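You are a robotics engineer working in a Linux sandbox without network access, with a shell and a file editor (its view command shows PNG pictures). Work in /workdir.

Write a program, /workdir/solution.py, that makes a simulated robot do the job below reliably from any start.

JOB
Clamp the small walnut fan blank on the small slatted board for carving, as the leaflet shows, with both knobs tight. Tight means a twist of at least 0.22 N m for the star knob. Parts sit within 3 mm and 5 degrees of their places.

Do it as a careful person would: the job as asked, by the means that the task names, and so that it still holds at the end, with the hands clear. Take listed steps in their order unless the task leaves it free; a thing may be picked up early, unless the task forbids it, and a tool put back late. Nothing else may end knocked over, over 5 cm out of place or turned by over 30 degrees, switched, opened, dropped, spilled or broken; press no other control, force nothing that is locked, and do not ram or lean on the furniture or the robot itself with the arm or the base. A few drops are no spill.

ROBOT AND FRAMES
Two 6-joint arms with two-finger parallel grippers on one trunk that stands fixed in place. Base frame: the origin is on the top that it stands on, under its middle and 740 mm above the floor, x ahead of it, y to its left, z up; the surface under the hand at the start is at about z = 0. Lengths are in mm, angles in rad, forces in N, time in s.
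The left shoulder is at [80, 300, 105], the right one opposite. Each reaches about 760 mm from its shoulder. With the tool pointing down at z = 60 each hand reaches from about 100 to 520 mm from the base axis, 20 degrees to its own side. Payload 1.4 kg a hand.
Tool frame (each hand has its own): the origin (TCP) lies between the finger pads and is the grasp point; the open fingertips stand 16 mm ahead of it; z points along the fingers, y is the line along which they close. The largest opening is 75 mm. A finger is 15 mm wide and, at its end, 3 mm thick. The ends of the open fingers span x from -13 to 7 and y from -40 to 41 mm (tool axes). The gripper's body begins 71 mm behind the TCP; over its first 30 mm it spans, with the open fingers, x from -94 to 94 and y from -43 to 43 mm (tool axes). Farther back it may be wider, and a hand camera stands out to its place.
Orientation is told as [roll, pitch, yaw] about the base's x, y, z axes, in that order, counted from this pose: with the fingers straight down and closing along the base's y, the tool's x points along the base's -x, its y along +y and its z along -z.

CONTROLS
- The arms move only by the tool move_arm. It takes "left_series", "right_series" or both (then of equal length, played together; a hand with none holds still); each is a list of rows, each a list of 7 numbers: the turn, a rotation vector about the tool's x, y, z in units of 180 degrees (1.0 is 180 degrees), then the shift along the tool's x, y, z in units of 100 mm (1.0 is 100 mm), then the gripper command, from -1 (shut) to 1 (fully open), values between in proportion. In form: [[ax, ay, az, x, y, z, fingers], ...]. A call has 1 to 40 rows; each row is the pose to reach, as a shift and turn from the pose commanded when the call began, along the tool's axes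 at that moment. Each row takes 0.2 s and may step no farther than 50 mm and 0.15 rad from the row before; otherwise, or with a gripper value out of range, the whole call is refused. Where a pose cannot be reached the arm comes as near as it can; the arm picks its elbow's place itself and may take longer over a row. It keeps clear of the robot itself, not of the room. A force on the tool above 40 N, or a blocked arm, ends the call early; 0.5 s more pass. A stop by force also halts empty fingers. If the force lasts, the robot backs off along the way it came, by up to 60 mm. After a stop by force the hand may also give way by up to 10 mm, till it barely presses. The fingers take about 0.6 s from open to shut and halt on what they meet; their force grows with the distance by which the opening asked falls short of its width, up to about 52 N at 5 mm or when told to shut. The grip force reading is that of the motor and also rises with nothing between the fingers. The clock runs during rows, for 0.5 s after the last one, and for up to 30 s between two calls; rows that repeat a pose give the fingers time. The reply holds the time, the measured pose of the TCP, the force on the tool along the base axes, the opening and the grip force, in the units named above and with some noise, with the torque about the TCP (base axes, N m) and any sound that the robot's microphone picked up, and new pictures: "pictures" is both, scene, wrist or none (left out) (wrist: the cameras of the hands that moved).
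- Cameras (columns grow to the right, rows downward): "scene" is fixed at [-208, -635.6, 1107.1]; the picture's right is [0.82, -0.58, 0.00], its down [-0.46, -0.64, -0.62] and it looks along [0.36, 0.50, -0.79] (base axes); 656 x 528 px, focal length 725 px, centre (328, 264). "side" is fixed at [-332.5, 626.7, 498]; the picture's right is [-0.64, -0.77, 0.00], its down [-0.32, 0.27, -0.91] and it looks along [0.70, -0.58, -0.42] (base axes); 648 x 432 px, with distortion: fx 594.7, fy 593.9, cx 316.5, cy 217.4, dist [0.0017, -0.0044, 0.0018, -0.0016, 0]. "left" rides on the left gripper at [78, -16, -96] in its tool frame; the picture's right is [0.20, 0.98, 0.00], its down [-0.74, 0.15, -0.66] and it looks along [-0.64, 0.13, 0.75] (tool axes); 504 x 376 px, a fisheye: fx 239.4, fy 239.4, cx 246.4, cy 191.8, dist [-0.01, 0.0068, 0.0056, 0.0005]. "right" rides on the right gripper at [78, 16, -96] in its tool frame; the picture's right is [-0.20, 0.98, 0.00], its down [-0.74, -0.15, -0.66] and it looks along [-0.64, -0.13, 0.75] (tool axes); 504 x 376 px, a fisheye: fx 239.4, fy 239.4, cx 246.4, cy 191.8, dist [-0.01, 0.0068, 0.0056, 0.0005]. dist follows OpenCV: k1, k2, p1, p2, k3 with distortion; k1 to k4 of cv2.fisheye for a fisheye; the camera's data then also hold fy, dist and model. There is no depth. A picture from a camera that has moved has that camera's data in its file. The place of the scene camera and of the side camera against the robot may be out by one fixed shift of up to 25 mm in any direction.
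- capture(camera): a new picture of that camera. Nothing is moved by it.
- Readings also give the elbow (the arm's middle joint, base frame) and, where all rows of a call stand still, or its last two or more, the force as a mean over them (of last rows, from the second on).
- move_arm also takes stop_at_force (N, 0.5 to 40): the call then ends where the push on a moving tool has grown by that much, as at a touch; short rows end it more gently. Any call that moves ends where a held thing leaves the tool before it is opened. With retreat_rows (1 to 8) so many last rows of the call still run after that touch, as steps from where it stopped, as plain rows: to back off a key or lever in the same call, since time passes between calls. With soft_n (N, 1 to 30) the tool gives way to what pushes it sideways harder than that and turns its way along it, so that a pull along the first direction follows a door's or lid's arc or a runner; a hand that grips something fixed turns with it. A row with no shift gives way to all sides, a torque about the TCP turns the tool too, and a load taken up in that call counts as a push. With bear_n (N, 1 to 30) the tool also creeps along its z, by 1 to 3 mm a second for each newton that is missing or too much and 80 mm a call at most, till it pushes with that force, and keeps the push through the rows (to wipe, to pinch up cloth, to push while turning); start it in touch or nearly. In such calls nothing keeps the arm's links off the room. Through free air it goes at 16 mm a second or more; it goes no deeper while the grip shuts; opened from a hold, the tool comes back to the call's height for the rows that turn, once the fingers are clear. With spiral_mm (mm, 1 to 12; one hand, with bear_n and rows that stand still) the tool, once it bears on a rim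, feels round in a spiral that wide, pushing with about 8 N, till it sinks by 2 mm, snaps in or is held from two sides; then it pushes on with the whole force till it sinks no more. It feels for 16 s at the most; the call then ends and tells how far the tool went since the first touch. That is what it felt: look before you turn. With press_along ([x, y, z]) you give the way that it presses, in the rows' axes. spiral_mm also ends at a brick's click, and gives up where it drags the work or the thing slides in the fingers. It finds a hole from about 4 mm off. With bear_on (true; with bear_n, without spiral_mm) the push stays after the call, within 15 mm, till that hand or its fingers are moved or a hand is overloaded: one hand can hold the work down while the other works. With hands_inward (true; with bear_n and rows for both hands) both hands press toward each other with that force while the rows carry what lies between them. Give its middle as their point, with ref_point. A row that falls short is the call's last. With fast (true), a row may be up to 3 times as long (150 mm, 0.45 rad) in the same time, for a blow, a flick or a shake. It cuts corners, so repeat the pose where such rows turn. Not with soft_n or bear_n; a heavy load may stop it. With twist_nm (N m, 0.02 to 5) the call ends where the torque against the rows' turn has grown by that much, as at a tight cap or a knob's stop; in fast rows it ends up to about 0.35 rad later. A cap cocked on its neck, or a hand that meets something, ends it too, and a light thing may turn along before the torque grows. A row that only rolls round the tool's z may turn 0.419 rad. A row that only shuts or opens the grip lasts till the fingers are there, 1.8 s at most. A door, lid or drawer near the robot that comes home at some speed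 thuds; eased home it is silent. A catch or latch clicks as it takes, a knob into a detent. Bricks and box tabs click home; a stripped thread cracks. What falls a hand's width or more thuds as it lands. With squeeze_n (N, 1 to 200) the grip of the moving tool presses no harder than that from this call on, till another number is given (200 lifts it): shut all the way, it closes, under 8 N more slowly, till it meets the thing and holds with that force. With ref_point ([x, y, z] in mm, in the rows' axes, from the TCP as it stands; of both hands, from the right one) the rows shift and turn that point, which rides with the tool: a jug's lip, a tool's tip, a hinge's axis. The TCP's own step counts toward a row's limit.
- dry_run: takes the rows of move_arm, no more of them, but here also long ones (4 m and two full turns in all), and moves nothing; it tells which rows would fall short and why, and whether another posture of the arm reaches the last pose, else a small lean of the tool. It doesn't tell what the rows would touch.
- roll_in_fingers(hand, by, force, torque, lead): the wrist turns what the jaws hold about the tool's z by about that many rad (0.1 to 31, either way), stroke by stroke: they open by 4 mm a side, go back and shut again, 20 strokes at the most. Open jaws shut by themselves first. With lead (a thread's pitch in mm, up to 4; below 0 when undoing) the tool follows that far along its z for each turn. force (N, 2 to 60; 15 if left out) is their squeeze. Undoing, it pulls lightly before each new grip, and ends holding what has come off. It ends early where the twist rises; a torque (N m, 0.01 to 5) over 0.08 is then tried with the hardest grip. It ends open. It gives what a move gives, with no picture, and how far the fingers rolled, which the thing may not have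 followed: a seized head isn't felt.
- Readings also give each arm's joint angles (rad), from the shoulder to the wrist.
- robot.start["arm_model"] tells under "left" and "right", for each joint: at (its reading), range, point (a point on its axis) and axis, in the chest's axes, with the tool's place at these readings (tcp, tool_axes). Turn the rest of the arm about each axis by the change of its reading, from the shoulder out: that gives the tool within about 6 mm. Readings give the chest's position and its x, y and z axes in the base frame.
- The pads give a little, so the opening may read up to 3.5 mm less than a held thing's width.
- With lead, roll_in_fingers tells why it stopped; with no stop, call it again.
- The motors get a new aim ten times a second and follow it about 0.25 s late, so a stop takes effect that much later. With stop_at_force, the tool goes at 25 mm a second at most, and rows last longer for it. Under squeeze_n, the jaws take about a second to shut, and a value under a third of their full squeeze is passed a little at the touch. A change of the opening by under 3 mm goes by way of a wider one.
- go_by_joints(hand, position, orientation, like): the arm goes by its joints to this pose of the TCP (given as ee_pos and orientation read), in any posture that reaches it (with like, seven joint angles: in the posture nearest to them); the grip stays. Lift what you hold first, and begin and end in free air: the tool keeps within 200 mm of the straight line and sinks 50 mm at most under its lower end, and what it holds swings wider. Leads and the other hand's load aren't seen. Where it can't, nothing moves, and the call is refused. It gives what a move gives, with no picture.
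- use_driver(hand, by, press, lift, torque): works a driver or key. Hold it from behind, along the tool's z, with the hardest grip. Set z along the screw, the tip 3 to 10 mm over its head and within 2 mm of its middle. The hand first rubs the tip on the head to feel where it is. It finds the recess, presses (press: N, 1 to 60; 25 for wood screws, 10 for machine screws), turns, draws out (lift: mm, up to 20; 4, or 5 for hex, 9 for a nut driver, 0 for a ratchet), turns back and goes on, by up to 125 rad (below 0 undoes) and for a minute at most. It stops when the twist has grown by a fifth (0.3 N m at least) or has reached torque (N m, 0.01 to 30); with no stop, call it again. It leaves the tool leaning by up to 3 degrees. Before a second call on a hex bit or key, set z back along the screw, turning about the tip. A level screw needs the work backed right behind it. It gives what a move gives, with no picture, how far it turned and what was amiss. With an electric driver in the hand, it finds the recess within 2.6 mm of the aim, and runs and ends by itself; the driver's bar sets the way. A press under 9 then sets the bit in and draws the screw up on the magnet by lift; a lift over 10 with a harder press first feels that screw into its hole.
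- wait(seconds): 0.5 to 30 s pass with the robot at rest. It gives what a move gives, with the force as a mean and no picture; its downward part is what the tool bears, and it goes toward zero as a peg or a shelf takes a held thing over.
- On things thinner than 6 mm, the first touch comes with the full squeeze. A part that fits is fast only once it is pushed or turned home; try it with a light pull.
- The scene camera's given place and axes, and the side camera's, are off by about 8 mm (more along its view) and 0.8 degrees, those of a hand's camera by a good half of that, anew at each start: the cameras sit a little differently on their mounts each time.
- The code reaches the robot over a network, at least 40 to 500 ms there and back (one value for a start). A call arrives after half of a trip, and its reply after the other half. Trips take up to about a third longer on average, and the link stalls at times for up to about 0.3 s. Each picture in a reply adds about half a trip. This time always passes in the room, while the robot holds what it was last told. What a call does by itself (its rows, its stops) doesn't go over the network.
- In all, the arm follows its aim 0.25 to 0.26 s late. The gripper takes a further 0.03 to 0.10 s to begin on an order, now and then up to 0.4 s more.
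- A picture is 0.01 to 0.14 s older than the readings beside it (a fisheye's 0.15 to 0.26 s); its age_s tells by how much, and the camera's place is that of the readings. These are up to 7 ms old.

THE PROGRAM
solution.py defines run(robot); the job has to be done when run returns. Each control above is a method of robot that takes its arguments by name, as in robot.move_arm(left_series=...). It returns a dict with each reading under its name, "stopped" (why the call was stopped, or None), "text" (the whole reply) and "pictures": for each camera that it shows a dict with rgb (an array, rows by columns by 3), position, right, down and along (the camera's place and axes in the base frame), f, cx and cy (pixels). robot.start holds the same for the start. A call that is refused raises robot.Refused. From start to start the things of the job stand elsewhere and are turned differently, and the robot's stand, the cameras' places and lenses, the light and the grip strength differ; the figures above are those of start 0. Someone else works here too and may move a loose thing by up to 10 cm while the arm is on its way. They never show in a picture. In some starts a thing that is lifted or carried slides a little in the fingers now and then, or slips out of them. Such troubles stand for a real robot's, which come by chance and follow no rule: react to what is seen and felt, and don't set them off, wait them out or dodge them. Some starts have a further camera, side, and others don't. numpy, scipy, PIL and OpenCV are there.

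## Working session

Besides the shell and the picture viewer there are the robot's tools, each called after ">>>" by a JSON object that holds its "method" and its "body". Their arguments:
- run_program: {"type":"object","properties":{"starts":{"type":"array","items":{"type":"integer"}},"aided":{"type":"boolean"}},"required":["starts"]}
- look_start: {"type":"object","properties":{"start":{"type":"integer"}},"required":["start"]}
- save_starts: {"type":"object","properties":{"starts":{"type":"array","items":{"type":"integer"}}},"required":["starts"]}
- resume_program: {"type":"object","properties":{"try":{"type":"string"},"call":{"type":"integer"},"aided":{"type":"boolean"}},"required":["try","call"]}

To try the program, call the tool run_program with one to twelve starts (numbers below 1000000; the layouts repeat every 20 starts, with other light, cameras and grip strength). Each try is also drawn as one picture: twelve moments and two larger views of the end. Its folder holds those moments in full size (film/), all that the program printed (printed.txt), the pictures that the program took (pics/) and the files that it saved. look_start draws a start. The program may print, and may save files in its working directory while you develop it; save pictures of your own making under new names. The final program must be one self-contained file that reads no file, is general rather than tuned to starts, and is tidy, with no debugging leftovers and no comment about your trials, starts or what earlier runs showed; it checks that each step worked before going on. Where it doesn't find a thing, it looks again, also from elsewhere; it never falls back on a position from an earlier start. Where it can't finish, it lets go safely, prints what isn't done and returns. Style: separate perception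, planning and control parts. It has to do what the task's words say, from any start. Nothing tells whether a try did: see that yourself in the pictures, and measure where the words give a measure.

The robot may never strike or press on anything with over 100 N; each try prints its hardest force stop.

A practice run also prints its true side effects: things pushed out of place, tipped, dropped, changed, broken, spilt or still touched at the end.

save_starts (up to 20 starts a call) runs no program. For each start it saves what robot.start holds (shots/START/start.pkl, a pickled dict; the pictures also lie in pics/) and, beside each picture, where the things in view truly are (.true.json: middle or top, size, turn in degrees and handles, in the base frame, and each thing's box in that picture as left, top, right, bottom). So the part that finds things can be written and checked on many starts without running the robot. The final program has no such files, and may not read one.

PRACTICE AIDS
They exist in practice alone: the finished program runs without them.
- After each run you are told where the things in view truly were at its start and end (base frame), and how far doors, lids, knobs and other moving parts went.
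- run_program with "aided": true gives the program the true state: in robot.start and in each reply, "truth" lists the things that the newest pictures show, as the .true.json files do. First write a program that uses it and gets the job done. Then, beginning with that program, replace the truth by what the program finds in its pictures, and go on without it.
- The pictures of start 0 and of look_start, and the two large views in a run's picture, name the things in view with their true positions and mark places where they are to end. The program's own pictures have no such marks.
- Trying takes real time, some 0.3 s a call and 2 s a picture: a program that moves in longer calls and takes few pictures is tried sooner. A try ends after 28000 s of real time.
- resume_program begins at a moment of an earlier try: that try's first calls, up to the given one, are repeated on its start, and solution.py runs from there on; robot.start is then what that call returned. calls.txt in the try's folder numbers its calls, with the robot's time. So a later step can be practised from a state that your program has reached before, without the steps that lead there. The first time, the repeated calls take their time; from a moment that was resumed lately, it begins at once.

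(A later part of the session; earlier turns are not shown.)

```bash
cd /workdir && cat src/j_handling.py src/k_job.py
```

```text
from i_survey import *

# =============================================================================
# The job: handling one part
# =============================================================================

SNUG_TWIST, TIGHT_TWIST = 0.2, 0.5
# Offsets at which a hole is tried: along the pads, where a held part's place is least sure, and across them.
PROBES = ((0, 0), (2, 0), (-2, 0), (0, 2), (0, -2), (4, 0), (-4, 0))


class Handling:
    """One arm at work on one part. held is the part's pose in the tool's frame while it is gripped."""

    def __init__(self, shop, hand, part, grasp):
        self.shop, self.arm, self.part, self.kind, self.grasp = shop, shop.use(hand), part, part.kind, grasp
        self.held = self.gripped = self.origin = None
        self.suspicion = 1.0

    @property
    def gripping(self):
        return self.held is not None and -5 < self.arm.opening - self.grasp.width < 3

    def tool_for(self, pose, height=0.0):
        return shifted(pose @ inv(self.held), EZ * height)

    def height_over(self, pose):
        return (self.arm.tool @ self.held - pose)[2, 3]

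    def check_grip(self):
        self.part.pose = self.arm.tool @ self.held
        if not self.gripping:
            raise Mishap(f"the {self.kind.name} is not between the fingers as it should be")

    def sight(self, pose, views, spread):
        """The part's pose as the hand sees it from close by."""
        fit = refine_part(self.kind, pose, views, self.shop.things(self.part), spread)
        if fit.quality < (0.36 if self.kind is DOG else 0.48) and not self.part.failed_picks:
            raise Mishap(f"the {self.kind.name} is not where it was")
        self.part.pose = fit.pose
        return fit.pose

    def grip(self, pose, opening):
        shop, arm = self.shop, self.arm
        shop.travel(arm, arm.model.joints(hovering(self.kind, pose, pose @ self.grasp.tool)), shop.terrain(), opening)
        above = shop.look(arm)
        if self.part.place is not None:
            shop.anchor(arm, above)
        pose = self.sight(pose, [above], (4, 4, 0.7, 0.01, 0.01, 0.1))
        for height in (22, 7, 0, 0, 0):
            too_high = arm.steer(shifted(pose @ self.grasp.tool, EZ * height))[2]
            if height == 0 and too_high < 2.5:
                break
        if too_high > 5:
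            raise Mishap(f"the fingers met something beside the {self.kind.name}")
        beside = shop.look(arm)
        pose = self.sight(pose, [above, beside], (2, 2, 1, 0.02, 0.02, 0.05))
        # The closing pads centre the part and square it up; the rest of its offset stays.
        offset = pose_step(inv(beside.tool) @ pose @ self.grasp.tool) * [1, 0, 1, 0, 1, 0]
        self.held = self.gripped = step_pose(offset) @ inv(self.grasp.tool)
        arm.set_opening(0)
        self.check_grip()

    def pick(self, pose, opening):
        try:
            self.grip(pose, opening)
            self.origin = self.part.pose
            self.arm.move_to(self.tool_for(self.origin, HOVER), 10)
            self.check_grip()
        except Mishap:
            self.part.failed_picks += (pose @ self.grasp.tool,)
            raise
        self.part.failed_picks = ()

    def carry(self, pose):
        goal = self.arm.model.joints(self.tool_for(pose, HOVER))
        self.shop.travel(self.arm, goal, self.shop.terrain(self.part), load=apply(self.held, self.kind.shape.edges[::3, :3]))

    def review(self, over_board, hanging=True):
        """Looks how the part sits in the fingers."""
        view = self.shop.look(self.arm)
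        self.check_grip()
        if over_board:
            self.shop.anchor(self.arm, view)
        fit, slid = find_in_hand(self.kind, view, self.gripped, self.suspicion * hanging)
        if fit.quality > 0.3:
            self.held = inv(view.tool) @ fit.pose
            self.gripped = self.held if slid else self.gripped

    def release(self):
        """Opens the fingers and draws the hand straight up."""
        arm = self.arm
        self.part.pose, self.held = arm.tool @ self.held, None
        arm.set_opening(opening_for(self.grasp.width, RELEASE_GAP))
        arm.rise(HOVER)

    def set_down(self, pose):
        self.carry(pose)
        self.review(False)
        for height in (14, 6, -1):
            self.arm.steer(self.tool_for(pose, height), 6)
        self.check_grip()
        self.release()

    def close_in(self, goal):
        """Brings the part to just above the point where it meets the board's fittings."""
        arm, entry = self.arm, self.kind.entry
        for _ in range(3):
            arm.move_to(self.tool_for(goal, entry + 14))
            arm.steer(self.tool_for(goal, entry + 8))
            if np.linalg.norm(arm.steer(self.tool_for(goal, entry + 2.5))[:2]) < 0.9:
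                break

    def line_up(self, goal):
        self.arm.steer(self.tool_for(goal, self.kind.entry + 14))
        self.review(True)
        self.close_in(goal)

    def slip_on(self, goal):
        """Lowers the part with a light push, and tells whether it is down.

        Where it comes to rest on a rim, it is lifted and tried a little to the side.
        """
        arm, entry = self.arm, self.kind.entry
        self.line_up(goal)
        closing = unit(arm.tool[:3, 1] * [1, 1, 0])
        for along, across in PROBES:
            target = shifted(goal, along * np.cross(closing, EZ) + across * closing)
            if along or across:
                self.close_in(target)
            arm.move_to(self.tool_for(target, entry - 13), 3)
            if np.linalg.norm((arm.tool @ self.held - goal)[:2, 3]) > 10:
                break
            if self.height_over(goal) < entry - 3:
                arm.move_to(self.tool_for(target, -8), 4)
            self.check_grip()
            if self.height_over(goal) < entry - 7:
                return True
        return False

    def slip_in_fan(self, goal):
        """Takes the blank past the dogs' tops on the fence's side, then down along the dogs, and centres it.

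        If an end catches on the fence, the blank is rocked along the dogs until that end comes off.
        """
        arm = self.arm
        self.line_up(goal @ flat_pose(0, -2, 0))
        for forth, height in ((-2, 15), (4, 14), (3, 4), (1, -7)):
            arm.move_to(self.tool_for(goal @ flat_pose(0, forth, 0, height)), 3)
        for aside, turn, height in ((0, 0, 8), (0, 0.05, 6), (0, -0.05, 6), (5, 0, 6), (-5, 0, 6), (0, 0, -7)):
            if self.height_over(goal) > (4 if height < 0 else 8):
                arm.move_to(self.tool_for(goal @ flat_pose(aside, 4, turn, height)), 3)
        self.check_grip()
        if self.height_over(goal) > 4:
            return False
        for _ in range(3):
            arm.ease()
            self.review(True, hanging=False)
            if abs(apply(inv(goal) @ arm.tool @ self.held, FAN.shape.centre)[0]) < 1.2:
                break
            for height in (7, 1.5, 7, -3):
                arm.steer(self.tool_for(goal, height), 4)
        return self.height_over(goal) < 4

    def turn_about(self, axis, tool, start, end):
        """Swings a tool pose, given in the frame `axis`, about that frame's z."""
        turns = np.linspace(start, end, int(abs(end - start) / 0.135) + 2)[1:]
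        self.arm.play([self.arm.aim_for(axis @ flat_pose(0, 0, turn) @ tool) for turn in turns])

    def start_thread(self, goal, span):
        """Turns the knob on to the stud's end, and tells by a light pull whether the thread has taken."""
        self.line_up(goal)
        pressed = shifted(goal, EZ * (self.kind.entry - 5))
        self.arm.move_to(self.tool_for(pressed), 3)
        self.turn_about(pressed, inv(self.held), 0, -span)
        turned = goal @ flat_pose(0, 0, -span)
        height = self.height_over(goal)
        self.arm.move_to(self.tool_for(turned, height + 6), 3)
        self.check_grip()
        if self.height_over(goal) < height + 2.5:
            self.arm.move_to(self.tool_for(turned, height), 3)
            return True
        return False

    def fit(self, goal):
        """Takes the part to its place on the board and lets it go there."""
        attempt = self.slip_in_fan if self.kind is FAN else self.slip_on
        if self.kind is KNOB:
            last, first = widest_stroke(self.arm.model, self.shop.terrain(self.part), goal, self.grasp.tool)
            goal, attempt = goal @ flat_pose(0, 0, first), partial(self.start_thread, span=first - last)
        place = inv(self.shop.board) @ goal
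        for self.suspicion in (1.0, 1.5, 2.5):
            self.carry(self.shop.board @ place)
            self.review(True)
            if attempt(self.shop.board @ place):
                self.arm.ease()
                return self.release()
            self.arm.rise(HOVER - self.height_over(goal))
        raise Mishap(f"the {self.kind.name} does not go into its place")

    def wind(self, seat, start, end):
        """Turns the gripped knob in short steps until it is tight, or else to the stroke's end; returns its turn."""
        turn, twist = start, 0.0
        while turn > end + 0.01 and not self.part.tight:
            step = min(np.radians(8 if twist > SNUG_TWIST else 24), turn - end)
            self.turn_about(shifted(seat, -1.5 * EZ), self.grasp.tool, turn, turn - step)
            turn, twist = turn - step, self.arm.twist
            if twist > TIGHT_TWIST:
                self.arm.rest()
                self.part.tight = self.arm.twist > TIGHT_TWIST - 0.05
        return turn

    def tighten(self, seat, stroke):
        """Screws a started knob down, stroke by stroke, until it takes the twist."""
        arm, first = self.arm, stroke.last + stroke.span
        heading = yaw_of(inv(seat) @ self.part.pose)
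        start = first - (first - heading) % LOBE
        self.grip(self.part.pose @ flat_pose(0, 0, start - heading), STROKE_OPENING)
        arm.lead, to_go = np.zeros(6), 2 * np.pi * (FREE_THREAD / THREAD_PITCH + 1.5)
        while True:
            to_go -= start - self.wind(seat, start, stroke.last)
            if self.part.tight or to_go < 0:
                break
            arm.set_opening(STROKE_OPENING)
            self.turn_about(seat, self.grasp.tool, stroke.last, start := first)
            arm.set_opening(0)
            self.check_grip()
        self.release()
        self.part.pose[:3, 3] = (self.shop.board @ KNOB.places[self.part.place])[:3, 3]
        if not self.part.tight:
            raise Mishap("the star knob turns without getting tight")

    def back_out(self):
        """Ends the work after a mishap, with the hand empty and clear of things."""
        if self.gripping and self.origin is not None:
            origin, self.origin = self.origin, None
            try:
                self.arm.rise(min(HOVER, STUD_TOP + 10 - self.lowest_point()))
                self.set_down(origin)
            except Mishap:
                self.lower_until_touch()
        if self.held is not None:
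            self.release()
        self.arm.rise_clear(self.shop.terrain())

    def lowest_point(self):
        return apply(self.arm.tool @ self.held, self.kind.shape.vertices)[:, 2].min()

    def lower_until_touch(self):
        if self.gripping:
            pose = self.arm.tool @ self.held
            gap = self.shop.terrain(self.part).headroom(pose[None], self.kind.shape.edges[:, :3], (0,))[0, 0]
            self.arm.glide(shifted(self.arm.aim, -EZ * max(gap, 0)), 6, may_stop=True)
from j_handling import *

# =============================================================================
# The job: its steps in the leaflet's order
# =============================================================================

STEPS = (DOG, FAN, CLAMP, KNOB)
MOST_MISHAPS, MOST_ROUNDS = 12, 60


class Job:
    def __init__(self, robot):
        self.shop = Workshop(robot)
        self.handling, self.unsure = None, []

    def open_places(self, kind):
        return [k for k in range(len(kind.places))
                if not any(part.kind is kind and part.place == k for part in self.shop.parts)]

    def sits_well(self, part, views):
        """Measures a fitted part, and tells whether it is in its place."""
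        kind, place = part.kind, self.shop.board @ part.kind.places[part.place]
        spread = (2, 2, 0.7, 0.01, 0.01, 0.1) if len(views) == 1 else (3, 3, 3, 0.05, 0.05, 0.1)
        fit = refine_part(kind, part.pose, views, self.shop.things(part), spread)
        if fit.quality < 0.4 or not in_place(kind, fit.pose, place, FREE_THREAD if kind is KNOB and not part.tight else 0):
            return False
        part.pose = fit.pose
        return True

    def confirm(self, part, arm):
        """Checks the part that the hand has just let go of on the board."""
        view = self.shop.look(arm)
        self.shop.anchor(arm, view)
        if not self.sits_well(part, [view]) and not self.sits_well(part, self.shop.board_views(part.centre)):
            part.place, part.tight = None, False
            raise Mishap(f"the {part.kind.name} does not sit in its place")

    def locate(self, part):
        """Finds a part whose pose is in doubt; it may turn out to be in a place of its kind."""
        shop, kind = self.shop, part.kind
        if part.place is not None and self.sits_well(part, shop.board_views(part.centre)):
            return
        part.place, part.tight = None, False
        shop.search(part)
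        for found, k in itertools.product(shop.parts, self.open_places(kind)):
            if (found.kind is kind and found.pose is not None
                    and in_place(kind, found.pose, shop.board @ kind.places[k], FREE_THREAD if kind is KNOB else 0)):
                found.place = k

    def clearing_for(self, part):
        """A loose part that hems this one in, and the transfer that takes it away; None if there is none."""
        shop = self.shop
        gaps = {other: other.kind.shape.distance(apply(inv(other.pose), part.centre)) for other in shop.parts
                if other is not part and other.place is None and other.pose is not None}
        for other in sorted((other for other in gaps if gaps[other] < FINGER_ROOM), key=gaps.get):
            if transfer := plan_clearing(shop.calibration.arms, shop.terrain(other), other.kind, other.pose, part.centre):
                return other, transfer
        return None

    def move_part(self, kind):
        """Fits one part of a kind, or else sets a part down elsewhere so that one can be fitted later."""
        shop, places = self.shop, self.open_places(kind)
        loose = [part for part in shop.parts if part.kind is kind and part.place is None]
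        if all(part.pose is None for part in loose):
            return self.locate(loose[0])
        goals = [shop.board @ kind.places[k] for k in places]
        part, transfer = plan_transfer({
            part: TransferPlanner(shop.calibration.arms, shop.terrain(part), kind, part.pose, goals, part.failed_picks)
            for part in loose if part.pose is not None})
        if np.isinf(transfer.cost) or transfer.cramped >= (1 if part.failed_picks else 2):
            part, transfer = self.clearing_for(part) or (part, transfer)
        self.unsure = [part]
        if np.isinf(transfer.cost):
            raise Mishap(f"no way to get hold of the {kind.name}")
        self.handling = Handling(shop, transfer.hand, part, transfer.grasp)
        self.handling.pick(transfer.start, transfer.opening)
        if transfer.goal is None:
            self.handling.set_down(transfer.end)
            return
        self.handling.fit(transfer.end)
        part.place = places[transfer.goal]
        self.confirm(part, self.handling.arm)
        self.unsure = []

    def tighten(self, knob):
        shop = self.shop
        seat = shifted(shop.board @ KNOB.places[knob.place], EZ * FREE_THREAD / 2)
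        stroke = plan_stroke(shop.calibration.arms, shop.terrain(knob), seat)
        self.unsure = [knob]
        if stroke.span == 0:
            raise Mishap("no room to turn the star knob")
        self.handling = Handling(shop, stroke.hand, knob, stroke.grasp)
        self.handling.tighten(seat, stroke)
        self.confirm(knob, self.handling.arm)
        self.unsure = []

    def inspect(self):
        """Looks over all that has been fitted."""
        shop = self.shop
        views = shop.board_views(apply(shop.board, EZ * BOARD_TOP), (240, 280, 340))
        for part in shop.parts:
            if part.place is not None and not self.sits_well(part, views):
                self.locate(part)

    def undone(self):
        parts = self.shop.parts
        return ([f"{part.kind.name} not fitted" for part in parts if part.place is None]
                + ["star knob not tight" for part in parts if part.kind is KNOB and not part.tight])

    def free_hand(self):
        handling, self.handling = self.handling, None
        if handling:
            handling.back_out()

    def advance(self):
        """Does the next thing that needs doing, and tells whether the job is finished."""
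        shop = self.shop
        self.free_hand()
        started = [part for part in shop.parts if part.kind is KNOB and part.place is not None and not part.tight]
        kind = next((kind for kind in STEPS if self.open_places(kind)), None)
        if not shop.surveyed:
            shop.survey()
            self.unsure = [part for part in shop.parts if part.pose is None]
        elif self.unsure:
            self.locate(self.unsure.pop())
        elif started and kind in (KNOB, None):
            self.tighten(started[0])
        elif kind:
            self.move_part(kind)
            if kind is CLAMP and not self.open_places(CLAMP):
                self.inspect()
        else:
            self.inspect()
            return not self.undone()
        return False

    def work(self):
        mishaps = 0
        for _ in range(MOST_ROUNDS):
            try:
                if mishaps == MOST_MISHAPS or self.advance():
                    break
            except Mishap as mishap:
                mishaps += 1
                print(f"Setback: {mishap}")

    def withdraw(self):
        for action in (self.free_hand, *(partial(self.shop.park, arm) for arm in self.shop.arms.values())):
            try:
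                action()
            except Mishap as mishap:
                print(f"Setback while withdrawing: {mishap}")


def run(robot):
    job = Job(robot)
    job.work()
    job.withdraw()
    undone = job.undone()
    print(f"Not done: {'; '.join(undone)}." if undone else "The blank is clamped and both knobs are tight.")
```

>>> {"method": "run_program", "body": {"starts": [100,101,102,103,104,105,106,107]}}

```text
start 100: the program ran to its end; ended at 1265 s after 754 calls; force stops 0; side effects: none; picture: runs/019_start100/film.png
truly, at the start (base frame, mm): small slatted board middle [350.0, 30.0, 34.0], turned -90.0 degrees; small walnut fan blank middle [398.0, 320.0, 20.0], turned -90.0 degrees; pine bench dog middle [247.0, 252.0, 19.0], turned 138.0 degrees; pine bench dog middle [194.0, 375.0, 19.0], turned -38.0 degrees; pine bench dog middle [216.0, 134.0, 19.0], turned -46.0 degrees; hold-down clamp middle [400.0, -305.0, 20.0], turned 156.0 degrees; hold-down clamp middle [202.0, -174.0, 8.0], turned 168.0 degrees; star knob middle [233.0, -318.0, 13.0], turned 64.0 degrees; star knob middle [382.0, -228.0, 22.0], turned -114.0 degrees; blank board middle [360.0, 320.0, 14.0], turned -90.0 degrees; clamp board middle [353.0, -259.0, 16.0], turned -92.0 degrees; green t-shirt middle [408.0, -460.0, 44.0], its own corners (two of the hem, then the upper outer ends) [[400.0, -366.0, 3.0], [427.0, -470.0, 2.0], [279.0, -379.0, 12.0], [467.0, -391.0, 1.0]], the middle of its top edge [376.0, -570.0, 4.0], 12% lying open; blue duster middle [284.0, 524.0, 15.0], its own corners [[260.0, 517.0, 6.0], [215.0, 492.0, 1.0], [394.0, 495.0, 1.0], [390.0, 620.0, 1.0]], 35% lying open; yellow duster middle [601.0, 471.0, 17.0],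 its own corners [[516.0, 501.0, 1.0], [499.0, 463.0, 1.0], [676.0, 467.0, 1.0], [649.0, 538.0, 3.0]], 29% lying open; clamping leaflet middle [600.0, 76.0, 133.0], turned -89.0 degrees; folded green t-shirt middle [474.0, -384.0, -271.0], turned -89.0 degrees
truly, at the end (base frame, mm): small slatted board middle [350.0, 30.0, 34.0], turned -90.0 degrees; small walnut fan blank middle [346.0, 30.0, 38.0], turned -90.0 degrees; pine bench dog middle [384.0, -40.0, 28.0], turned -152.0 degrees; pine bench dog middle [408.0, 29.0, 28.0], turned 111.0 degrees; pine bench dog middle [385.0, 99.0, 28.0], turned 18.0 degrees; hold-down clamp middle [328.0, 138.0, 44.0], turned -90.0 degrees; hold-down clamp middle [326.0, -78.0, 44.0], turned 90.0 degrees; star knob middle [327.0, 143.0, 74.0], turned 5.0 degrees; star knob middle [326.0, -83.0, 74.0], turned -125.0 degrees; green t-shirt middle [408.0, -460.0, 44.0], its own corners (two of the hem, then the upper outer ends) [[400.0, -366.0, 3.0], [427.0, -470.0, 2.0], [279.0, -379.0, 12.0], [467.0, -391.0, 1.0]], the middle of its top edge [376.0, -570.0, 4.0], 12% lying open; blank board middle [360.0, 320.0, 14.0], turned -90.0 degrees; blue duster middle [284.0, 524.0, 15.0], its own corners [[260.0, 517.0, 6.0], [215.0, 492.0, 1.0], [394.0, 495.0, 1.0], [390.0, 620.0, 1.0]], 35% lying open; clamp board middle [353.0, -259.0, 16.0], turned -92.0 degrees; yellow duster middle [601.0, 471.0, 17.0], its own corners [[516.0, 501.0, 1.0], [499.0, 463.0, 1.0], [676.0, 467.0, 1.0], [649.0, 538.0, 3.0]], 29% lying open
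The blank is clamped and both knobs are tight.

start 101: the program ran to its end; ended at 981 s after 617 calls; force stops 0; side effects: none; picture: runs/019_start101/film.png
truly, at the start (base frame, mm): small slatted board middle [350.0, 180.0, 34.0], turned -90.0 degrees; small walnut fan blank middle [495.0, 493.0, 18.0], turned -166.0 degrees; pine bench dog middle [251.0, 577.0, 19.0], turned 89.0 degrees; pine bench dog middle [196.0, 499.0, 19.0], turned -65.0 degrees; pine bench dog middle [469.0, 195.0, 19.0], turned -39.0 degrees; hold-down clamp middle [215.0, 83.0, 8.0], turned 49.0 degrees; hold-down clamp middle [210.0, -115.0, 8.0], turned -59.0 degrees; star knob middle [466.0, -66.0, 13.0], turned -97.0 degrees; star knob middle [428.0, -135.0, 14.0], turned -130.0 degrees; green t-shirt middle [408.0, -310.0, 43.0], its own corners (two of the hem, then the upper outer ends) [[400.0, -216.0, 3.0], [427.0, -320.0, 2.0], [278.0, -230.0, 12.0], [467.0, -241.0, 1.0]], the middle of its top edge [376.0, -420.0, 4.0], 12% lying open; blank board middle [361.0, 477.0, 14.0], turned -89.0 degrees; clamp board middle [336.0, -105.0, 16.0], turned -84.0 degrees; clamping leaflet middle [605.0, 180.0, 133.0], turned -90.0 degrees; yellow duster middle [606.0, 621.0, 18.0], its own corners [[516.0, 651.0, 1.0], [503.0, 599.0, 1.0], [708.0, 597.0, 1.0], [640.0, 694.0, 4.0]], 32% lying open; blue duster middle [284.0, 674.0, 15.0], its own corners [[260.0, 667.0, 6.0], [215.0, 642.0, 1.0], [394.0, 645.0, 1.0], [390.0, 770.0, 1.0]], 35% lying open
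truly, at the end (base frame, mm): small slatted board middle [350.0, 181.0, 34.0], turned -90.0 degrees; small walnut fan blank middle [347.0, 180.0, 38.0], turned -90.0 degrees; pine bench dog middle [409.0, 180.0, 28.0], turned 28.0 degrees; pine bench dog middle [384.0, 249.0, 28.0], turned 24.0 degrees; pine bench dog middle [385.0, 111.0, 28.0], turned -57.0 degrees; hold-down clamp middle [328.0, 288.0, 44.0], turned -90.0 degrees; hold-down clamp middle [326.0, 73.0, 44.0], turned 89.0 degrees; star knob middle [327.0, 294.0, 74.0], turned 165.0 degrees; star knob middle [327.0, 68.0, 74.0], turned -150.0 degrees; green t-shirt middle [408.0, -309.0, 43.0], its own corners (two of the hem, then the upper outer ends) [[400.0, -216.0, 3.0], [427.0, -320.0, 2.0], [278.0, -230.0, 12.0], [467.0, -241.0, 1.0]], the middle of its top edge [376.0, -420.0, 4.0], 12% lying open; blank board middle [361.0, 477.0, 14.0], turned -89.0 degrees; blue duster middle [284.0, 674.0, 15.0], its own corners [[260.0, 667.0, 6.0], [215.0, 642.0, 1.0], [394.0, 645.0, 1.0], [390.0, 770.0, 1.0]], 35% lying open; clamp board middle [336.0, -105.0, 16.0], turned -84.0 degrees; clamping leaflet middle [605.0, 180.0, 133.0], turned -90.0 degrees
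The blank is clamped and both knobs are tight.

start 102: the program ran to its end; ended at 1450 s after 629 calls; force stops 0; side effects: none; picture: runs/019_start102/film.png
truly, at the start (base frame, mm): small slatted board middle [360.0, 128.0, 34.0], turned -86.0 degrees; small walnut fan blank middle [428.0, 477.0, 20.0], turned 168.0 degrees; pine bench dog middle [207.0, 373.0, 19.0], turned 63.0 degrees; pine bench dog middle [273.0, 538.0, 28.0], turned 34.0 degrees; pine bench dog middle [202.0, 482.0, 19.0], turned -118.0 degrees; hold-down clamp middle [214.0, -217.0, 8.0], turned -96.0 degrees; hold-down clamp middle [284.0, -186.0, 26.0], turned 90.0 degrees; star knob middle [350.0, -191.0, 22.0], turned 0.0 degrees; star knob middle [215.0, -54.0, 13.0], turned 33.0 degrees; blue duster middle [284.0, 624.0, 15.0], its own corners [[260.0, 617.0, 6.0], [215.0, 592.0, 1.0], [394.0, 595.0, 1.0], [390.0, 720.0, 1.0]], 35% lying open; clamp board middle [340.0, -155.0, 16.0], turned -90.0 degrees; green t-shirt middle [408.0, -360.0, 44.0], its own corners (two of the hem, then the upper outer ends) [[400.0, -266.0, 3.0], [427.0, -370.0, 2.0], [279.0, -279.0, 12.0], [467.0, -291.0, 1.0]], the middle of its top edge [376.0, -470.0, 4.0], 12% lying open; blank board middle [363.0, 427.0, 14.0], turned -94.0 degrees; clamping leaflet middle [592.0, 75.0, 133.0], turned -95.0 degrees; yellow duster middle [601.0, 571.0, 17.0], its own corners [[516.0, 601.0, 1.0], [499.0, 563.0, 1.0], [676.0, 567.0, 1.0], [649.0, 638.0, 3.0]], 29% lying open
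truly, at the end (base frame, mm): small slatted board middle [360.0, 128.0, 34.0], turned -86.0 degrees; small walnut fan blank middle [428.0, 477.0, 20.0], turned 168.0 degrees; pine bench dog middle [112.0, 317.0, 12.0], turned 121.0 degrees; pine bench dog middle [389.0, 199.0, 28.0], turned -39.0 degrees; pine bench dog middle [418.0, 132.0, 28.0], turned 31.0 degrees; hold-down clamp middle [214.0, -217.0, 8.0], turned -96.0 degrees; hold-down clamp middle [284.0, -186.0, 26.0], turned 90.0 degrees; star knob middle [350.0, -191.0, 22.0], turned 0.0 degrees; star knob middle [215.0, -54.0, 13.0], turned 33.0 degrees; blank board middle [363.0, 427.0, 14.0], turned -94.0 degrees; blue duster middle [284.0, 624.0, 15.0], its own corners [[260.0, 617.0, 6.0], [215.0, 592.0, 1.0], [394.0, 595.0, 1.0], [390.0, 720.0, 1.0]], 35% lying open; clamp board middle [340.0, -155.0, 16.0], turned -90.0 degrees
truly, parts that move: door lever turns from 0 (shut) to 40 (open) degrees: -0 at the start, -0 to -0 on the way, -0 at the end
Setback: the bench dog is not where it was
Setback: no way to get hold of the bench dog
Setback: no free way for the right arm
Setback: no free way for the right arm
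Setback: no free way for the right arm
Setback: no free way for the right arm
Setback: no free way for the right arm
Setback: no free way for the right arm
Setback: no free way for the right arm
Setback: no free way for the right arm
Setback: no free way for the right arm
Setback: no free way for the right arm
Setback while withdrawing: no free way for the right arm
Not done: fan blank not fitted; bench dog not fitted; clamp not fitted; clamp not fitted; star knob not fitted; star knob not fitted; star knob not tight; star knob not tight.

start 103: the program ran to its end; ended at 1336 s after 746 calls; force stops 0; side effects: none; picture: runs/019_start103/film.png
truly, at the start (base frame, mm): small slatted board middle [350.0, -70.0, 34.0], turned -90.0 degrees; small walnut fan blank middle [419.0, 225.0, 20.0], turned 171.0 degrees; pine bench dog middle [246.0, 208.0, 19.0], turned -160.0 degrees; pine bench dog middle [207.0, 17.0, 19.0], turned -65.0 degrees; pine bench dog middle [252.0, 282.0, 19.0], turned -122.0 degrees; hold-down clamp middle [457.0, -358.0, 11.0], turned -72.0 degrees; hold-down clamp middle [209.0, -450.0, 8.0], turned -158.0 degrees; star knob middle [193.0, -340.0, 13.0], turned 42.0 degrees; star knob middle [320.0, -320.0, 22.0], turned -72.0 degrees; clamp board middle [340.0, -355.0, 16.0], turned -90.0 degrees; blank board middle [360.0, 220.0, 14.0], turned -90.0 degrees; blue duster middle [284.0, 424.0, 15.0], its own corners [[260.0, 417.0, 6.0], [215.0, 392.0, 1.0], [394.0, 395.0, 1.0], [390.0, 520.0, 1.0]], 35% lying open; yellow duster middle [601.0, 371.0, 17.0], its own corners [[516.0, 401.0, 1.0], [499.0, 363.0, 1.0], [676.0, 367.0, 1.0], [649.0, 438.0, 3.0]], 29% lying open; clamping leaflet middle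 [578.0, -89.0, 133.0], turned -90.0 degrees; green t-shirt middle [408.0, -560.0, 44.0], its own corners (two of the hem, then the upper outer ends) [[400.0, -466.0, 3.0], [427.0, -570.0, 2.0], [279.0, -479.0, 12.0], [467.0, -491.0, 1.0]], the middle of its top edge [376.0, -670.0, 4.0], 12% lying open; folded green t-shirt middle [474.0, -484.0, -271.0], turned -89.0 degrees
truly, at the end (base frame, mm): small slatted board middle [350.0, -70.0, 34.0], turned -90.0 degrees; small walnut fan blank middle [345.0, -71.0, 38.0], turned -90.0 degrees; pine bench dog middle [385.0, -1.0, 28.0], turned 55.0 degrees; pine bench dog middle [385.0, -141.0, 28.0], turned 100.0 degrees; pine bench dog middle [408.0, -71.0, 28.0], turned 76.0 degrees; hold-down clamp middle [327.0, 37.0, 44.0], turned -92.0 degrees; hold-down clamp middle [326.0, -178.0, 44.0], turned 91.0 degrees; star knob middle [328.0, 43.0, 74.0], turned -156.0 degrees; star knob middle [327.0, -183.0, 74.0], turned 2.0 degrees; blue duster middle [284.0, 424.0, 15.0], its own corners [[260.0, 417.0, 6.0], [215.0, 392.0, 1.0], [394.0, 395.0, 1.0], [390.0, 520.0, 1.0]], 35% lying open; clamp board middle [340.0, -355.0, 16.0], turned -90.0 degrees; green t-shirt middle [408.0, -560.0, 44.0], its own corners (two of the hem, then the upper outer ends) [[400.0, -466.0, 3.0], [427.0, -570.0, 2.0], [279.0, -479.0, 12.0], [467.0, -491.0, 1.0]], the middle of its top edge [376.0, -670.0, 4.0], 12% lying open; blank board middle [360.0, 220.0, 14.0], turned -90.0 degrees; yellow duster middle [601.0, 371.0, 17.0], its own corners [[516.0, 401.0, 1.0], [499.0, 363.0, 1.0], [676.0, 367.0, 1.0], [649.0, 438.0, 3.0]], 29% lying open
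Setback: the clamp is not where it was
The blank is clamped and both knobs are tight.

start 104: the program ran to its end; ended at 978 s after 628 calls; force stops 0; side effects: none; picture: runs/019_start104/film.png
truly, at the start (base frame, mm): small slatted board middle [350.0, -70.0, 34.0], turned -90.0 degrees; small walnut fan blank middle [397.0, 235.0, 20.0], turned -90.0 degrees; pine bench dog middle [290.0, 174.0, 29.0], turned 106.0 degrees; pine bench dog middle [223.0, 3.0, 19.0], turned 140.0 degrees; pine bench dog middle [243.0, 240.0, 19.0], turned 131.0 degrees; hold-down clamp middle [425.0, -418.0, 13.0], turned -2.0 degrees; hold-down clamp middle [199.0, -382.0, 8.0], turned 177.0 degrees; star knob middle [475.0, -323.0, 13.0], turned 49.0 degrees; star knob middle [214.0, -459.0, 13.0], turned 153.0 degrees; blank board middle [359.0, 235.0, 14.0], turned -90.0 degrees; clamp board middle [340.0, -355.0, 16.0], turned -90.0 degrees; blue duster middle [284.0, 424.0, 15.0], its own corners [[260.0, 417.0, 6.0], [215.0, 392.0, 1.0], [394.0, 395.0, 1.0], [390.0, 520.0, 1.0]], 35% lying open; yellow duster middle [601.0, 371.0, 17.0], its own corners [[516.0, 401.0, 1.0], [499.0, 363.0, 1.0], [676.0, 367.0, 1.0], [649.0, 438.0, 3.0]], 29% lying open; green t-shirt middle [408.0, -560.0, 44.0], its own corners (two of the hem, then the upper outer ends) [[400.0, -466.0, 3.0], [427.0, -570.0, 2.0], [279.0, -479.0, 12.0], [467.0, -491.0, 1.0]], the middle of its top edge [376.0, -670.0, 4.0], 12% lying open; clamping leaflet middle [582.0, -70.0, 133.0], turned -90.0 degrees
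truly, at the end (base frame, mm): small slatted board middle [350.0, -70.0, 34.0], turned -90.0 degrees; small walnut fan blank middle [347.0, -71.0, 38.0], turned -90.0 degrees; pine bench dog middle [386.0, 0.0, 28.0], turned 60.0 degrees; pine bench dog middle [385.0, -140.0, 28.0], turned 93.0 degrees; pine bench dog middle [409.0, -70.0, 28.0], turned -49.0 degrees; hold-down clamp middle [327.0, -177.0, 44.0], turned 90.0 degrees; hold-down clamp middle [329.0, 37.0, 44.0], turned -90.0 degrees; star knob middle [328.0, 43.0, 74.0], turned -101.0 degrees; star knob middle [327.0, -183.0, 74.0], turned 158.0 degrees; blue duster middle [284.0, 424.0, 15.0], its own corners [[260.0, 417.0, 6.0], [215.0, 392.0, 1.0], [394.0, 395.0, 1.0], [390.0, 520.0, 1.0]], 35% lying open; clamp board middle [340.0, -355.0, 16.0], turned -90.0 degrees; blank board middle [359.0, 235.0, 14.0], turned -90.0 degrees; green t-shirt middle [408.0, -560.0, 44.0], its own corners (two of the hem, then the upper outer ends) [[400.0, -466.0, 3.0], [427.0, -570.0, 2.0], [279.0, -479.0, 12.0], [467.0, -491.0, 1.0]], the middle of its top edge [376.0, -670.0, 4.0], 12% lying open; yellow duster middle [601.0, 371.0, 17.0], its own corners [[516.0, 401.0, 1.0], [499.0, 363.0, 1.0], [676.0, 367.0, 1.0], [649.0, 438.0, 3.0]], 29% lying open
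The blank is clamped and both knobs are tight.

start 105: the program ran to its end; ended at 1355 s after 824 calls; force stops 0; side effects: none; picture: runs/019_start105/film.png
truly, at the start (base frame, mm): small slatted board middle [350.0, 30.0, 34.0], turned -90.0 degrees; small walnut fan blank middle [398.0, 320.0, 20.0], turned -90.0 degrees; pine bench dog middle [171.0, 218.0, 12.0], turned 138.0 degrees; pine bench dog middle [217.0, 131.0, 19.0], turned -124.0 degrees; pine bench dog middle [214.0, 48.0, 19.0], turned -34.0 degrees; hold-down clamp middle [472.0, -114.0, 8.0], turned 97.0 degrees; star knob middle [218.0, -307.0, 13.0], turned 161.0 degrees; star knob middle [401.0, -202.0, 22.0], turned -6.0 degrees; blank board middle [360.0, 320.0, 14.0], turned -90.0 degrees; clamp board middle [356.0, -254.0, 16.0], turned -86.0 degrees; green t-shirt middle [408.0, -460.0, 44.0], its own corners (two of the hem, then the upper outer ends) [[400.0, -366.0, 3.0], [427.0, -470.0, 2.0], [279.0, -379.0, 12.0], [467.0, -391.0, 1.0]], the middle of its top edge [376.0, -570.0, 4.0], 12% lying open; clamping leaflet middle [605.0, 156.0, 133.0], turned -91.0 degrees; blue duster middle [284.0, 524.0, 15.0], its own corners [[260.0, 517.0, 6.0], [215.0, 492.0, 1.0], [394.0, 495.0, 1.0], [390.0, 620.0, 1.0]], 35% lying open; yellow duster middle [601.0, 471.0, 17.0], its own corners [[516.0, 501.0, 1.0], [499.0, 463.0, 1.0], [676.0, 467.0, 1.0], [649.0, 538.0, 3.0]], 29% lying open; folded green t-shirt middle [474.0, -384.0, -271.0], turned -89.0 degrees; folding board middle [440.0, 360.0, -295.0], turned -90.0 degrees
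truly, at the end (base frame, mm): small slatted board middle [351.0, 31.0, 34.0], turned -90.0 degrees; small walnut fan blank middle [347.0, 30.0, 38.0], turned -91.0 degrees; pine bench dog middle [385.0, -40.0, 28.0], turned 103.0 degrees; pine bench dog middle [386.0, 100.0, 28.0], turned 107.0 degrees; pine bench dog middle [410.0, 31.0, 28.0], turned 136.0 degrees; hold-down clamp middle [329.0, 138.0, 44.0], turned -90.0 degrees; hold-down clamp middle [328.0, -76.0, 44.0], turned 91.0 degrees; star knob middle [329.0, 144.0, 74.0], turned 43.0 degrees; star knob middle [327.0, -82.0, 74.0], turned -131.0 degrees; green t-shirt middle [408.0, -460.0, 44.0], its own corners (two of the hem, then the upper outer ends) [[400.0, -366.0, 4.0], [427.0, -470.0, 2.0], [279.0, -379.0, 12.0], [467.0, -391.0, 1.0]], the middle of its top edge [376.0, -570.0, 4.0], 12% lying open; blank board middle [360.0, 320.0, 14.0], turned -90.0 degrees; blue duster middle [284.0, 524.0, 15.0], its own corners [[260.0, 517.0, 6.0], [215.0, 492.0, 1.0], [394.0, 495.0, 1.0], [390.0, 620.0, 1.0]], 35% lying open; clamp board middle [356.0, -254.0, 16.0], turned -86.0 degrees; yellow duster middle [601.0, 471.0, 17.0], its own corners [[516.0, 501.0, 1.0], [499.0, 463.0, 1.0], [676.0, 467.0, 1.0], [649.0, 538.0, 3.0]], 29% lying open; clamping leaflet middle [605.0, 156.0, 133.0], turned -91.0 degrees
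truly, parts that move: mailer front wall turns from 90 (shut) to 0 (open) degrees: 0 at the start, 0 to 0 on the way, 0 at the end; mailer right front ear turns from 90 (shut) to 0 (open) degrees: -0 at the start, -0 to -0 on the way, -0 at the end; mailer right outer wall turns from 90 (shut) to 0 (open) degrees: -0 at the start, -0 to -0 on the way, -0 at the end
The blank is clamped and both knobs are tight.

start 106: the program ran to its end; ended at 1169 s after 606 calls; force stops 0; side effects: none; picture: runs/019_start106/film.png
truly, at the start (base frame, mm): small slatted board middle [300.0, -8.0, 34.0], turned 3.0 degrees; small walnut fan blank middle [400.0, 313.0, 20.0], turned -92.0 degrees; pine bench dog middle [217.0, 399.0, 19.0], turned -160.0 degrees; pine bench dog middle [223.0, 340.0, 19.0], turned 112.0 degrees; pine bench dog middle [198.0, 195.0, 19.0], turned -145.0 degrees; hold-down clamp middle [475.0, -216.0, 8.0], turned 24.0 degrees; hold-down clamp middle [383.0, -197.0, 17.0], turned 166.0 degrees; star knob middle [227.0, -164.0, 13.0], turned 172.0 degrees; star knob middle [231.0, -248.0, 13.0], turned -25.0 degrees; blank board middle [362.0, 314.0, 14.0], turned -92.0 degrees; clamp board middle [360.0, -242.0, 16.0], turned -81.0 degrees; green t-shirt middle [408.0, -460.0, 44.0], its own corners (two of the hem, then the upper outer ends) [[400.0, -366.0, 3.0], [427.0, -470.0, 2.0], [279.0, -379.0, 12.0], [467.0, -391.0, 1.0]], the middle of its top edge [376.0, -570.0, 4.0], 12% lying open; blue duster middle [284.0, 524.0, 15.0], its own corners [[260.0, 517.0, 6.0], [215.0, 492.0, 1.0], [394.0, 495.0, 1.0], [390.0, 620.0, 1.0]], 35% lying open; yellow duster middle [601.0, 471.0, 17.0], its own corners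 [[516.0, 501.0, 1.0], [499.0, 463.0, 1.0], [676.0, 467.0, 1.0], [649.0, 538.0, 3.0]], 29% lying open; clamping leaflet middle [589.0, 73.0, 133.0], turned -87.0 degrees
truly, at the end (base frame, mm): small slatted board middle [300.0, -8.0, 34.0], turned 3.0 degrees; small walnut fan blank middle [299.0, -12.0, 38.0], turned 3.0 degrees; pine bench dog middle [228.0, 23.0, 28.0], turned 150.0 degrees; pine bench dog middle [368.0, 30.0, 28.0], turned 112.0 degrees; pine bench dog middle [296.0, 51.0, 28.0], turned 53.0 degrees; hold-down clamp middle [194.0, -37.0, 44.0], turned 3.0 degrees; hold-down clamp middle [408.0, -25.0, 44.0], turned -177.0 degrees; star knob middle [188.0, -37.0, 74.0], turned 141.0 degrees; star knob middle [414.0, -25.0, 74.0], turned -64.0 degrees; green t-shirt middle [408.0, -460.0, 44.0], its own corners (two of the hem, then the upper outer ends) [[400.0, -366.0, 3.0], [427.0, -470.0, 2.0], [279.0, -379.0, 12.0], [467.0, -391.0, 1.0]], the middle of its top edge [376.0, -570.0, 4.0], 12% lying open; blank board middle [362.0, 314.0, 14.0], turned -92.0 degrees; blue duster middle [284.0, 524.0, 15.0], its own corners [[260.0, 517.0, 6.0], [215.0, 492.0, 1.0], [394.0, 495.0, 1.0], [390.0, 620.0, 1.0]], 35% lying open; clamp board middle [360.0, -242.0, 16.0], turned -81.0 degrees; yellow duster middle [601.0, 471.0, 17.0], its own corners [[516.0, 501.0, 1.0], [499.0, 463.0, 1.0], [676.0, 467.0, 1.0], [649.0, 538.0, 3.0]], 29% lying open
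The blank is clamped and both knobs are tight.

start 107: the program ran to its end; ended at 922 s after 600 calls; force stops 0; side effects: none; picture: runs/019_start107/film.png
truly, at the start (base frame, mm): small slatted board middle [312.0, -162.0, 34.0], turned 178.0 degrees; small walnut fan blank middle [393.0, 107.0, 20.0], turned -92.0 degrees; pine bench dog middle [205.0, 130.0, 19.0], turned -95.0 degrees; pine bench dog middle [212.0, 55.0, 19.0], turned -57.0 degrees; pine bench dog middle [480.0, 156.0, 19.0], turned -22.0 degrees; hold-down clamp middle [219.0, -350.0, 8.0], turned -97.0 degrees; hold-down clamp middle [213.0, -433.0, 8.0], turned 24.0 degrees; star knob middle [417.0, -346.0, 13.0], turned 36.0 degrees; star knob middle [451.0, -478.0, 13.0], turned -83.0 degrees; blue duster middle [284.0, 324.0, 15.0], its own corners [[260.0, 317.0, 6.0], [215.0, 292.0, 1.0], [394.0, 295.0, 1.0], [390.0, 420.0, 1.0]], 35% lying open; clamp board middle [340.0, -455.0, 16.0], turned -90.0 degrees; blank board middle [355.0, 108.0, 14.0], turned -92.0 degrees; clamping leaflet middle [596.0, -176.0, 133.0], turned -89.0 degrees; yellow duster middle [601.0, 271.0, 17.0], its own corners [[516.0, 301.0, 1.0], [499.0, 263.0, 1.0], [676.0, 267.0, 1.0], [649.0, 338.0, 3.0]], 29% lying open; green t-shirt middle [408.0, -660.0, 44.0], its own corners (two of the hem, then the upper outer ends) [[400.0, -566.0, 3.0], [427.0, -670.0, 2.0], [279.0, -579.0, 12.0], [467.0, -591.0, 1.0]], the middle of its top edge [376.0, -770.0, 4.0], 12% lying open
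truly, at the end (base frame, mm): small slatted board middle [311.0, -161.0, 34.0], turned 178.0 degrees; small walnut fan blank middle [312.0, -159.0, 38.0], turned 178.0 degrees; pine bench dog middle [380.0, -199.0, 28.0], turned 51.0 degrees; pine bench dog middle [310.0, -220.0, 28.0], turned 72.0 degrees; pine bench dog middle [240.0, -193.0, 28.0], turned -55.0 degrees; hold-down clamp middle [420.0, -143.0, 44.0], turned 177.0 degrees; hold-down clamp middle [205.0, -134.0, 44.0], turned -3.0 degrees; star knob middle [199.0, -134.0, 74.0], turned -52.0 degrees; star knob middle [425.0, -143.0, 74.0], turned -144.0 degrees; blue duster middle [284.0, 324.0, 15.0], its own corners [[260.0, 317.0, 6.0], [215.0, 292.0, 1.0], [394.0, 295.0, 1.0], [390.0, 420.0, 1.0]], 35% lying open; clamp board middle [340.0, -455.0, 16.0], turned -90.0 degrees; green t-shirt middle [408.0, -660.0, 44.0], its own corners (two of the hem, then the upper outer ends) [[400.0, -566.0, 3.0], [427.0, -670.0, 2.0], [279.0, -579.0, 12.0], [467.0, -591.0, 1.0]], the middle of its top edge [376.0, -770.0, 4.0], 12% lying open; blank board middle [355.0, 108.0, 14.0], turned -92.0 degrees; clamping leaflet middle [596.0, -176.0, 133.0], turned -89.0 degrees; yellow duster middle [601.0, 271.0, 17.0], its own corners [[516.0, 301.0, 1.0], [499.0, 263.0, 1.0], [676.0, 267.0, 1.0], [649.0, 338.0, 3.0]], 29% lying open
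The blank is clamped and both knobs are tight.
```

```bash
cd /workdir && ls runs/019_start102 runs/019_start102/film && ls runs/019_start102/pics | wc -l && head -5 runs/019_start102/calls.txt && cat exp/harness.py
```

```text
runs/019_start102:
calls.txt
film
film.png
pics
printed.txt
solution.py

runs/019_start102/film:
00_0s.png
01_37s.png
02_79s.png
03_119s.png
04_203s.png
05_294s.png
06_480s.png
07_698s.png
08_915s.png
09_1070s.png
10_1258s.png
11_1450s.png
366
1 1.0 s go_by_joints
2 3.9 s move_arm
3 5.0 s go_by_joints
4 7.7 s move_arm
5 9.9 s move_arm
"runs src/k_job with logging to dbg.txt, overlays and log.pkl"
import sys,os,time;os.environ['OMP_NUM_THREADS']=os.environ['OPENBLAS_NUM_THREADS']='1'
sys.path[:0]=['/workdir/src','/workdir/exp']
from fake import *
import k_job,j_handling,i_survey,e_finding,traceback
from k_job import *
from dev import Rec,Replay
cv2.setNumThreads(1)
class S:r=None;n=0;job=None;mute=False;out='.'
def now():
    return next(o['t'] for _,_,o in S.r.log[::-1] if 't' in o)
def say(*a):
    with open(S.out+'/dbg.txt','a') as f:print('%d t%.0f'%(len(S.r.log)-1,now()),*a,file=f)
def r1(x):return str(np.round(np.array(x,float),1).tolist()).replace(', ',' ')
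def deg(T):return r1(pose_step(T)*[1,1,1,57.3,57.3,57.3])
def st(arm):
    r=arm.reply;h=arm.hand;return 'F%s w%.1f'%(r1(r[h+'_force']),arm.opening)
def extra(r):return [l for l in r['text'].split('\n') if not l.startswith(('t:','stops so far','left_','right_','chest','left j','right j'))]
def vs(k,pose):
    c=apply(pose,k.shape.centre);tr=next((o['truth'] for _,_,o in S.r.log[::-1] if o.get('truth')),[]);t=[t for t in tr if KINDS.get(t['name']) is k]
    s='%s T%d y%d'%(r1(c),np.degrees(np.arccos(np.clip(pose[2,2],-1,1))),np.degrees(yaw_of(pose)))
    if t:t=min(t,key=lambda t:np.linalg.norm(t['centre']-c));s+=' err%s T%d y%d'%(r1(c-t['centre']),t['tilt'],t['yaw'])
    return s
def pic(v,k,pose,tag):
    if not S.mute:cv2.imwrite(f'{S.out}/o{len(S.r.log)-1:03d}_{tag}.jpg',overlay(v,[(k.shape,pose),(BOARD,S.job.shop.board)],2)[...,::-1])
def after(obj,name,fn):
    f=getattr(obj,name)
    def g(*a,**k):
        o=f(*a,**k);fn(o,*a,**k);return o
    setattr(obj,name,g)
def before(obj,name,fn):
    f=getattr(obj,name)
    def g(*a,**k):
        fn(*a,**k);return f(*a,**k)
    setattr(obj,name,g)
def fitlog(tag):
    def g(f,k,pose,views,*a):say(' ',tag,k.name,len(views),'q%.2f/%d'%(f.quality,f.support),'moved',r1(apply(f.pose,k.shape.centre)-apply(pose,k.shape.centre)),vs(k,f.pose));pic(views[-1],k,f.pose,tag)
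    return g
after(j_handling,'refine_part',fitlog('sight'));after(k_job,'refine_part',fitlog('check'))
after(k_job,'in_place',lambda o,k,p,pl,*a:say('   inplace',o,r1(apply(inv(pl)@p,k.shape.centre)-k.shape.centre),r1(np.degrees(rotvec(inv(pl)@p)))))
after(j_handling,'find_in_hand',lambda o,k,v,h,s:(say('  inhand q%.2f/%d'%(o[0].quality,o[0].support),deg(inv(v.tool)@o[0].pose@inv(h)),vs(k,o[0].pose),'SLID'*o[1]),pic(v,k,o[0].pose,'hand')))
after(k_job,'plan_transfer',lambda o,p:say('PLAN',o[0].kind.name,o[1].hand,'goal',o[1].goal,'cost%.1f'%o[1].cost,'g',r1(o[1].grasp.tool[:3,3]),r1(o[1].grasp.tool[:3,2]),'w',o[1].grasp.width,o[1].opening,'from',vs(o[0].kind,o[1].start).split(' err')[0],'to',vs(o[0].kind,o[1].end).split(' err')[0]))
after(k_job,'plan_stroke',lambda o,*a:say('STROKE',o.hand,round(np.degrees(o.span)),r1(o.grasp.tool[:3,3]),r1(o.grasp.tool[:3,2])))
(lambda *a:0)(e_finding,'identify',lambda f,k,p,*a:f and say('   ident',k.name,'q%.2f/%d'%(f.quality,f.support),vs(k,f.pose).split(' err')[0]))
after(Workshop,'anchor',lambda o,s,arm,v:say('   anchor',o,r1((arm.tool-inv(arm.trim)@arm.tool)[:3,3])))
after(Workshop,'survey',lambda o,s:say('SURVEY',r1(s.board[:2,3]),r1(np.degrees(yaw_of(s.board))),len(s.fixtures),[p.pose is not None and r1(p.centre) for p in s.parts]))
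before(Workshop,'follow_board',lambda s:s.surveyed and say('BOARD MOVED',r1(s.board[:2,3]),r1(np.degrees(yaw_of(s.board)))))
after(Workshop,'search',lambda o,s,p:say('FOUND',p.kind.name,vs(p.kind,p.pose)))
before(Workshop,'sweep',lambda s,a:s.surveyed and say('ANYWHERE'))
after(i_survey,'find_parts',lambda o,k,V,g,ot,n,c=None:say('  finds',k.name,c is not None and r1(c),*['e%.2f %s'%(f.evidence,vs(k,f.pose).split(' y')[0]) for f in o[:4]]))
after(Arm,'steer',lambda o,a,*x:say('    steer',r1(o)))
before(Handling,'close_in',lambda h,g:say('  SPIRAL',r1(g[:3,3])))
after(Job,'clearing_for',lambda o,j,p:say('CLEARING',o and (o[0].kind.name,o[1].hand,vs(o[0].kind,o[1].end))))
after(Arm,'call',lambda o,a,c,**k:extra(a.reply) and 'spiral_mm' not in k and say('  NOTE',extra(a.reply)))
after(Handling,'grip',lambda o,h,*a:say('  gripped',st(h.arm)))
after(Handling,'height_over',lambda o,h,p:say('    at',r1((h.arm.tool@h.held-p)[:3,3]),st(h.arm)))
for n in ('slip_on','slip_in_fan'):after(Handling,n,lambda o,h,p:say('  home',o))
after(Handling,'start_thread',lambda o,h,p,span:say('  thread',o,round(np.degrees(span))))
TW=[]
after(Handling,'turn_about',lambda o,h,*a:TW.append(round(h.arm.twist*100)))
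after(Handling,'wind',lambda o,h,s,a,b:(say('   wind',round(np.degrees(a-o)),h.part.tight,*TW),TW.clear()))
before(Mishap,'__init__',lambda s,*a:say('MISHAP',*a))
after(Job,'__init__',lambda o,s,r:setattr(S,'job',s))
import cases
def keep(tag):
    return lambda o,*a:cases.add(S.out+'/cases.pkl',dict(tag=tag,n=len(S.r.log)-1,args=a,out=o,truth=[t for _,_,o in S.r.log[-14:][::-1] for t in o.get('truth') or []]))
after(j_handling,'refine_part',keep('sight'));after(k_job,'refine_part',keep('check'));after(j_handling,'find_in_hand',keep('hand'));after(i_survey,'find_parts',keep('find'))
before(TransferPlanner,'__init__',lambda s,*a:keep('plan')(None,*a))
def run(robot,replay=None):
    S.r=Rec(Replay(*replay,robot) if replay else robot)
    try:k_job.run(S.r);say('END',S.job.undone(),'cpu%.0f'%time.process_time())
    except SystemExit as e:print(e)
    except Exception:say('CRASH',traceback.format_exc());raise
    finally:
        if robot:S.r.save()
```

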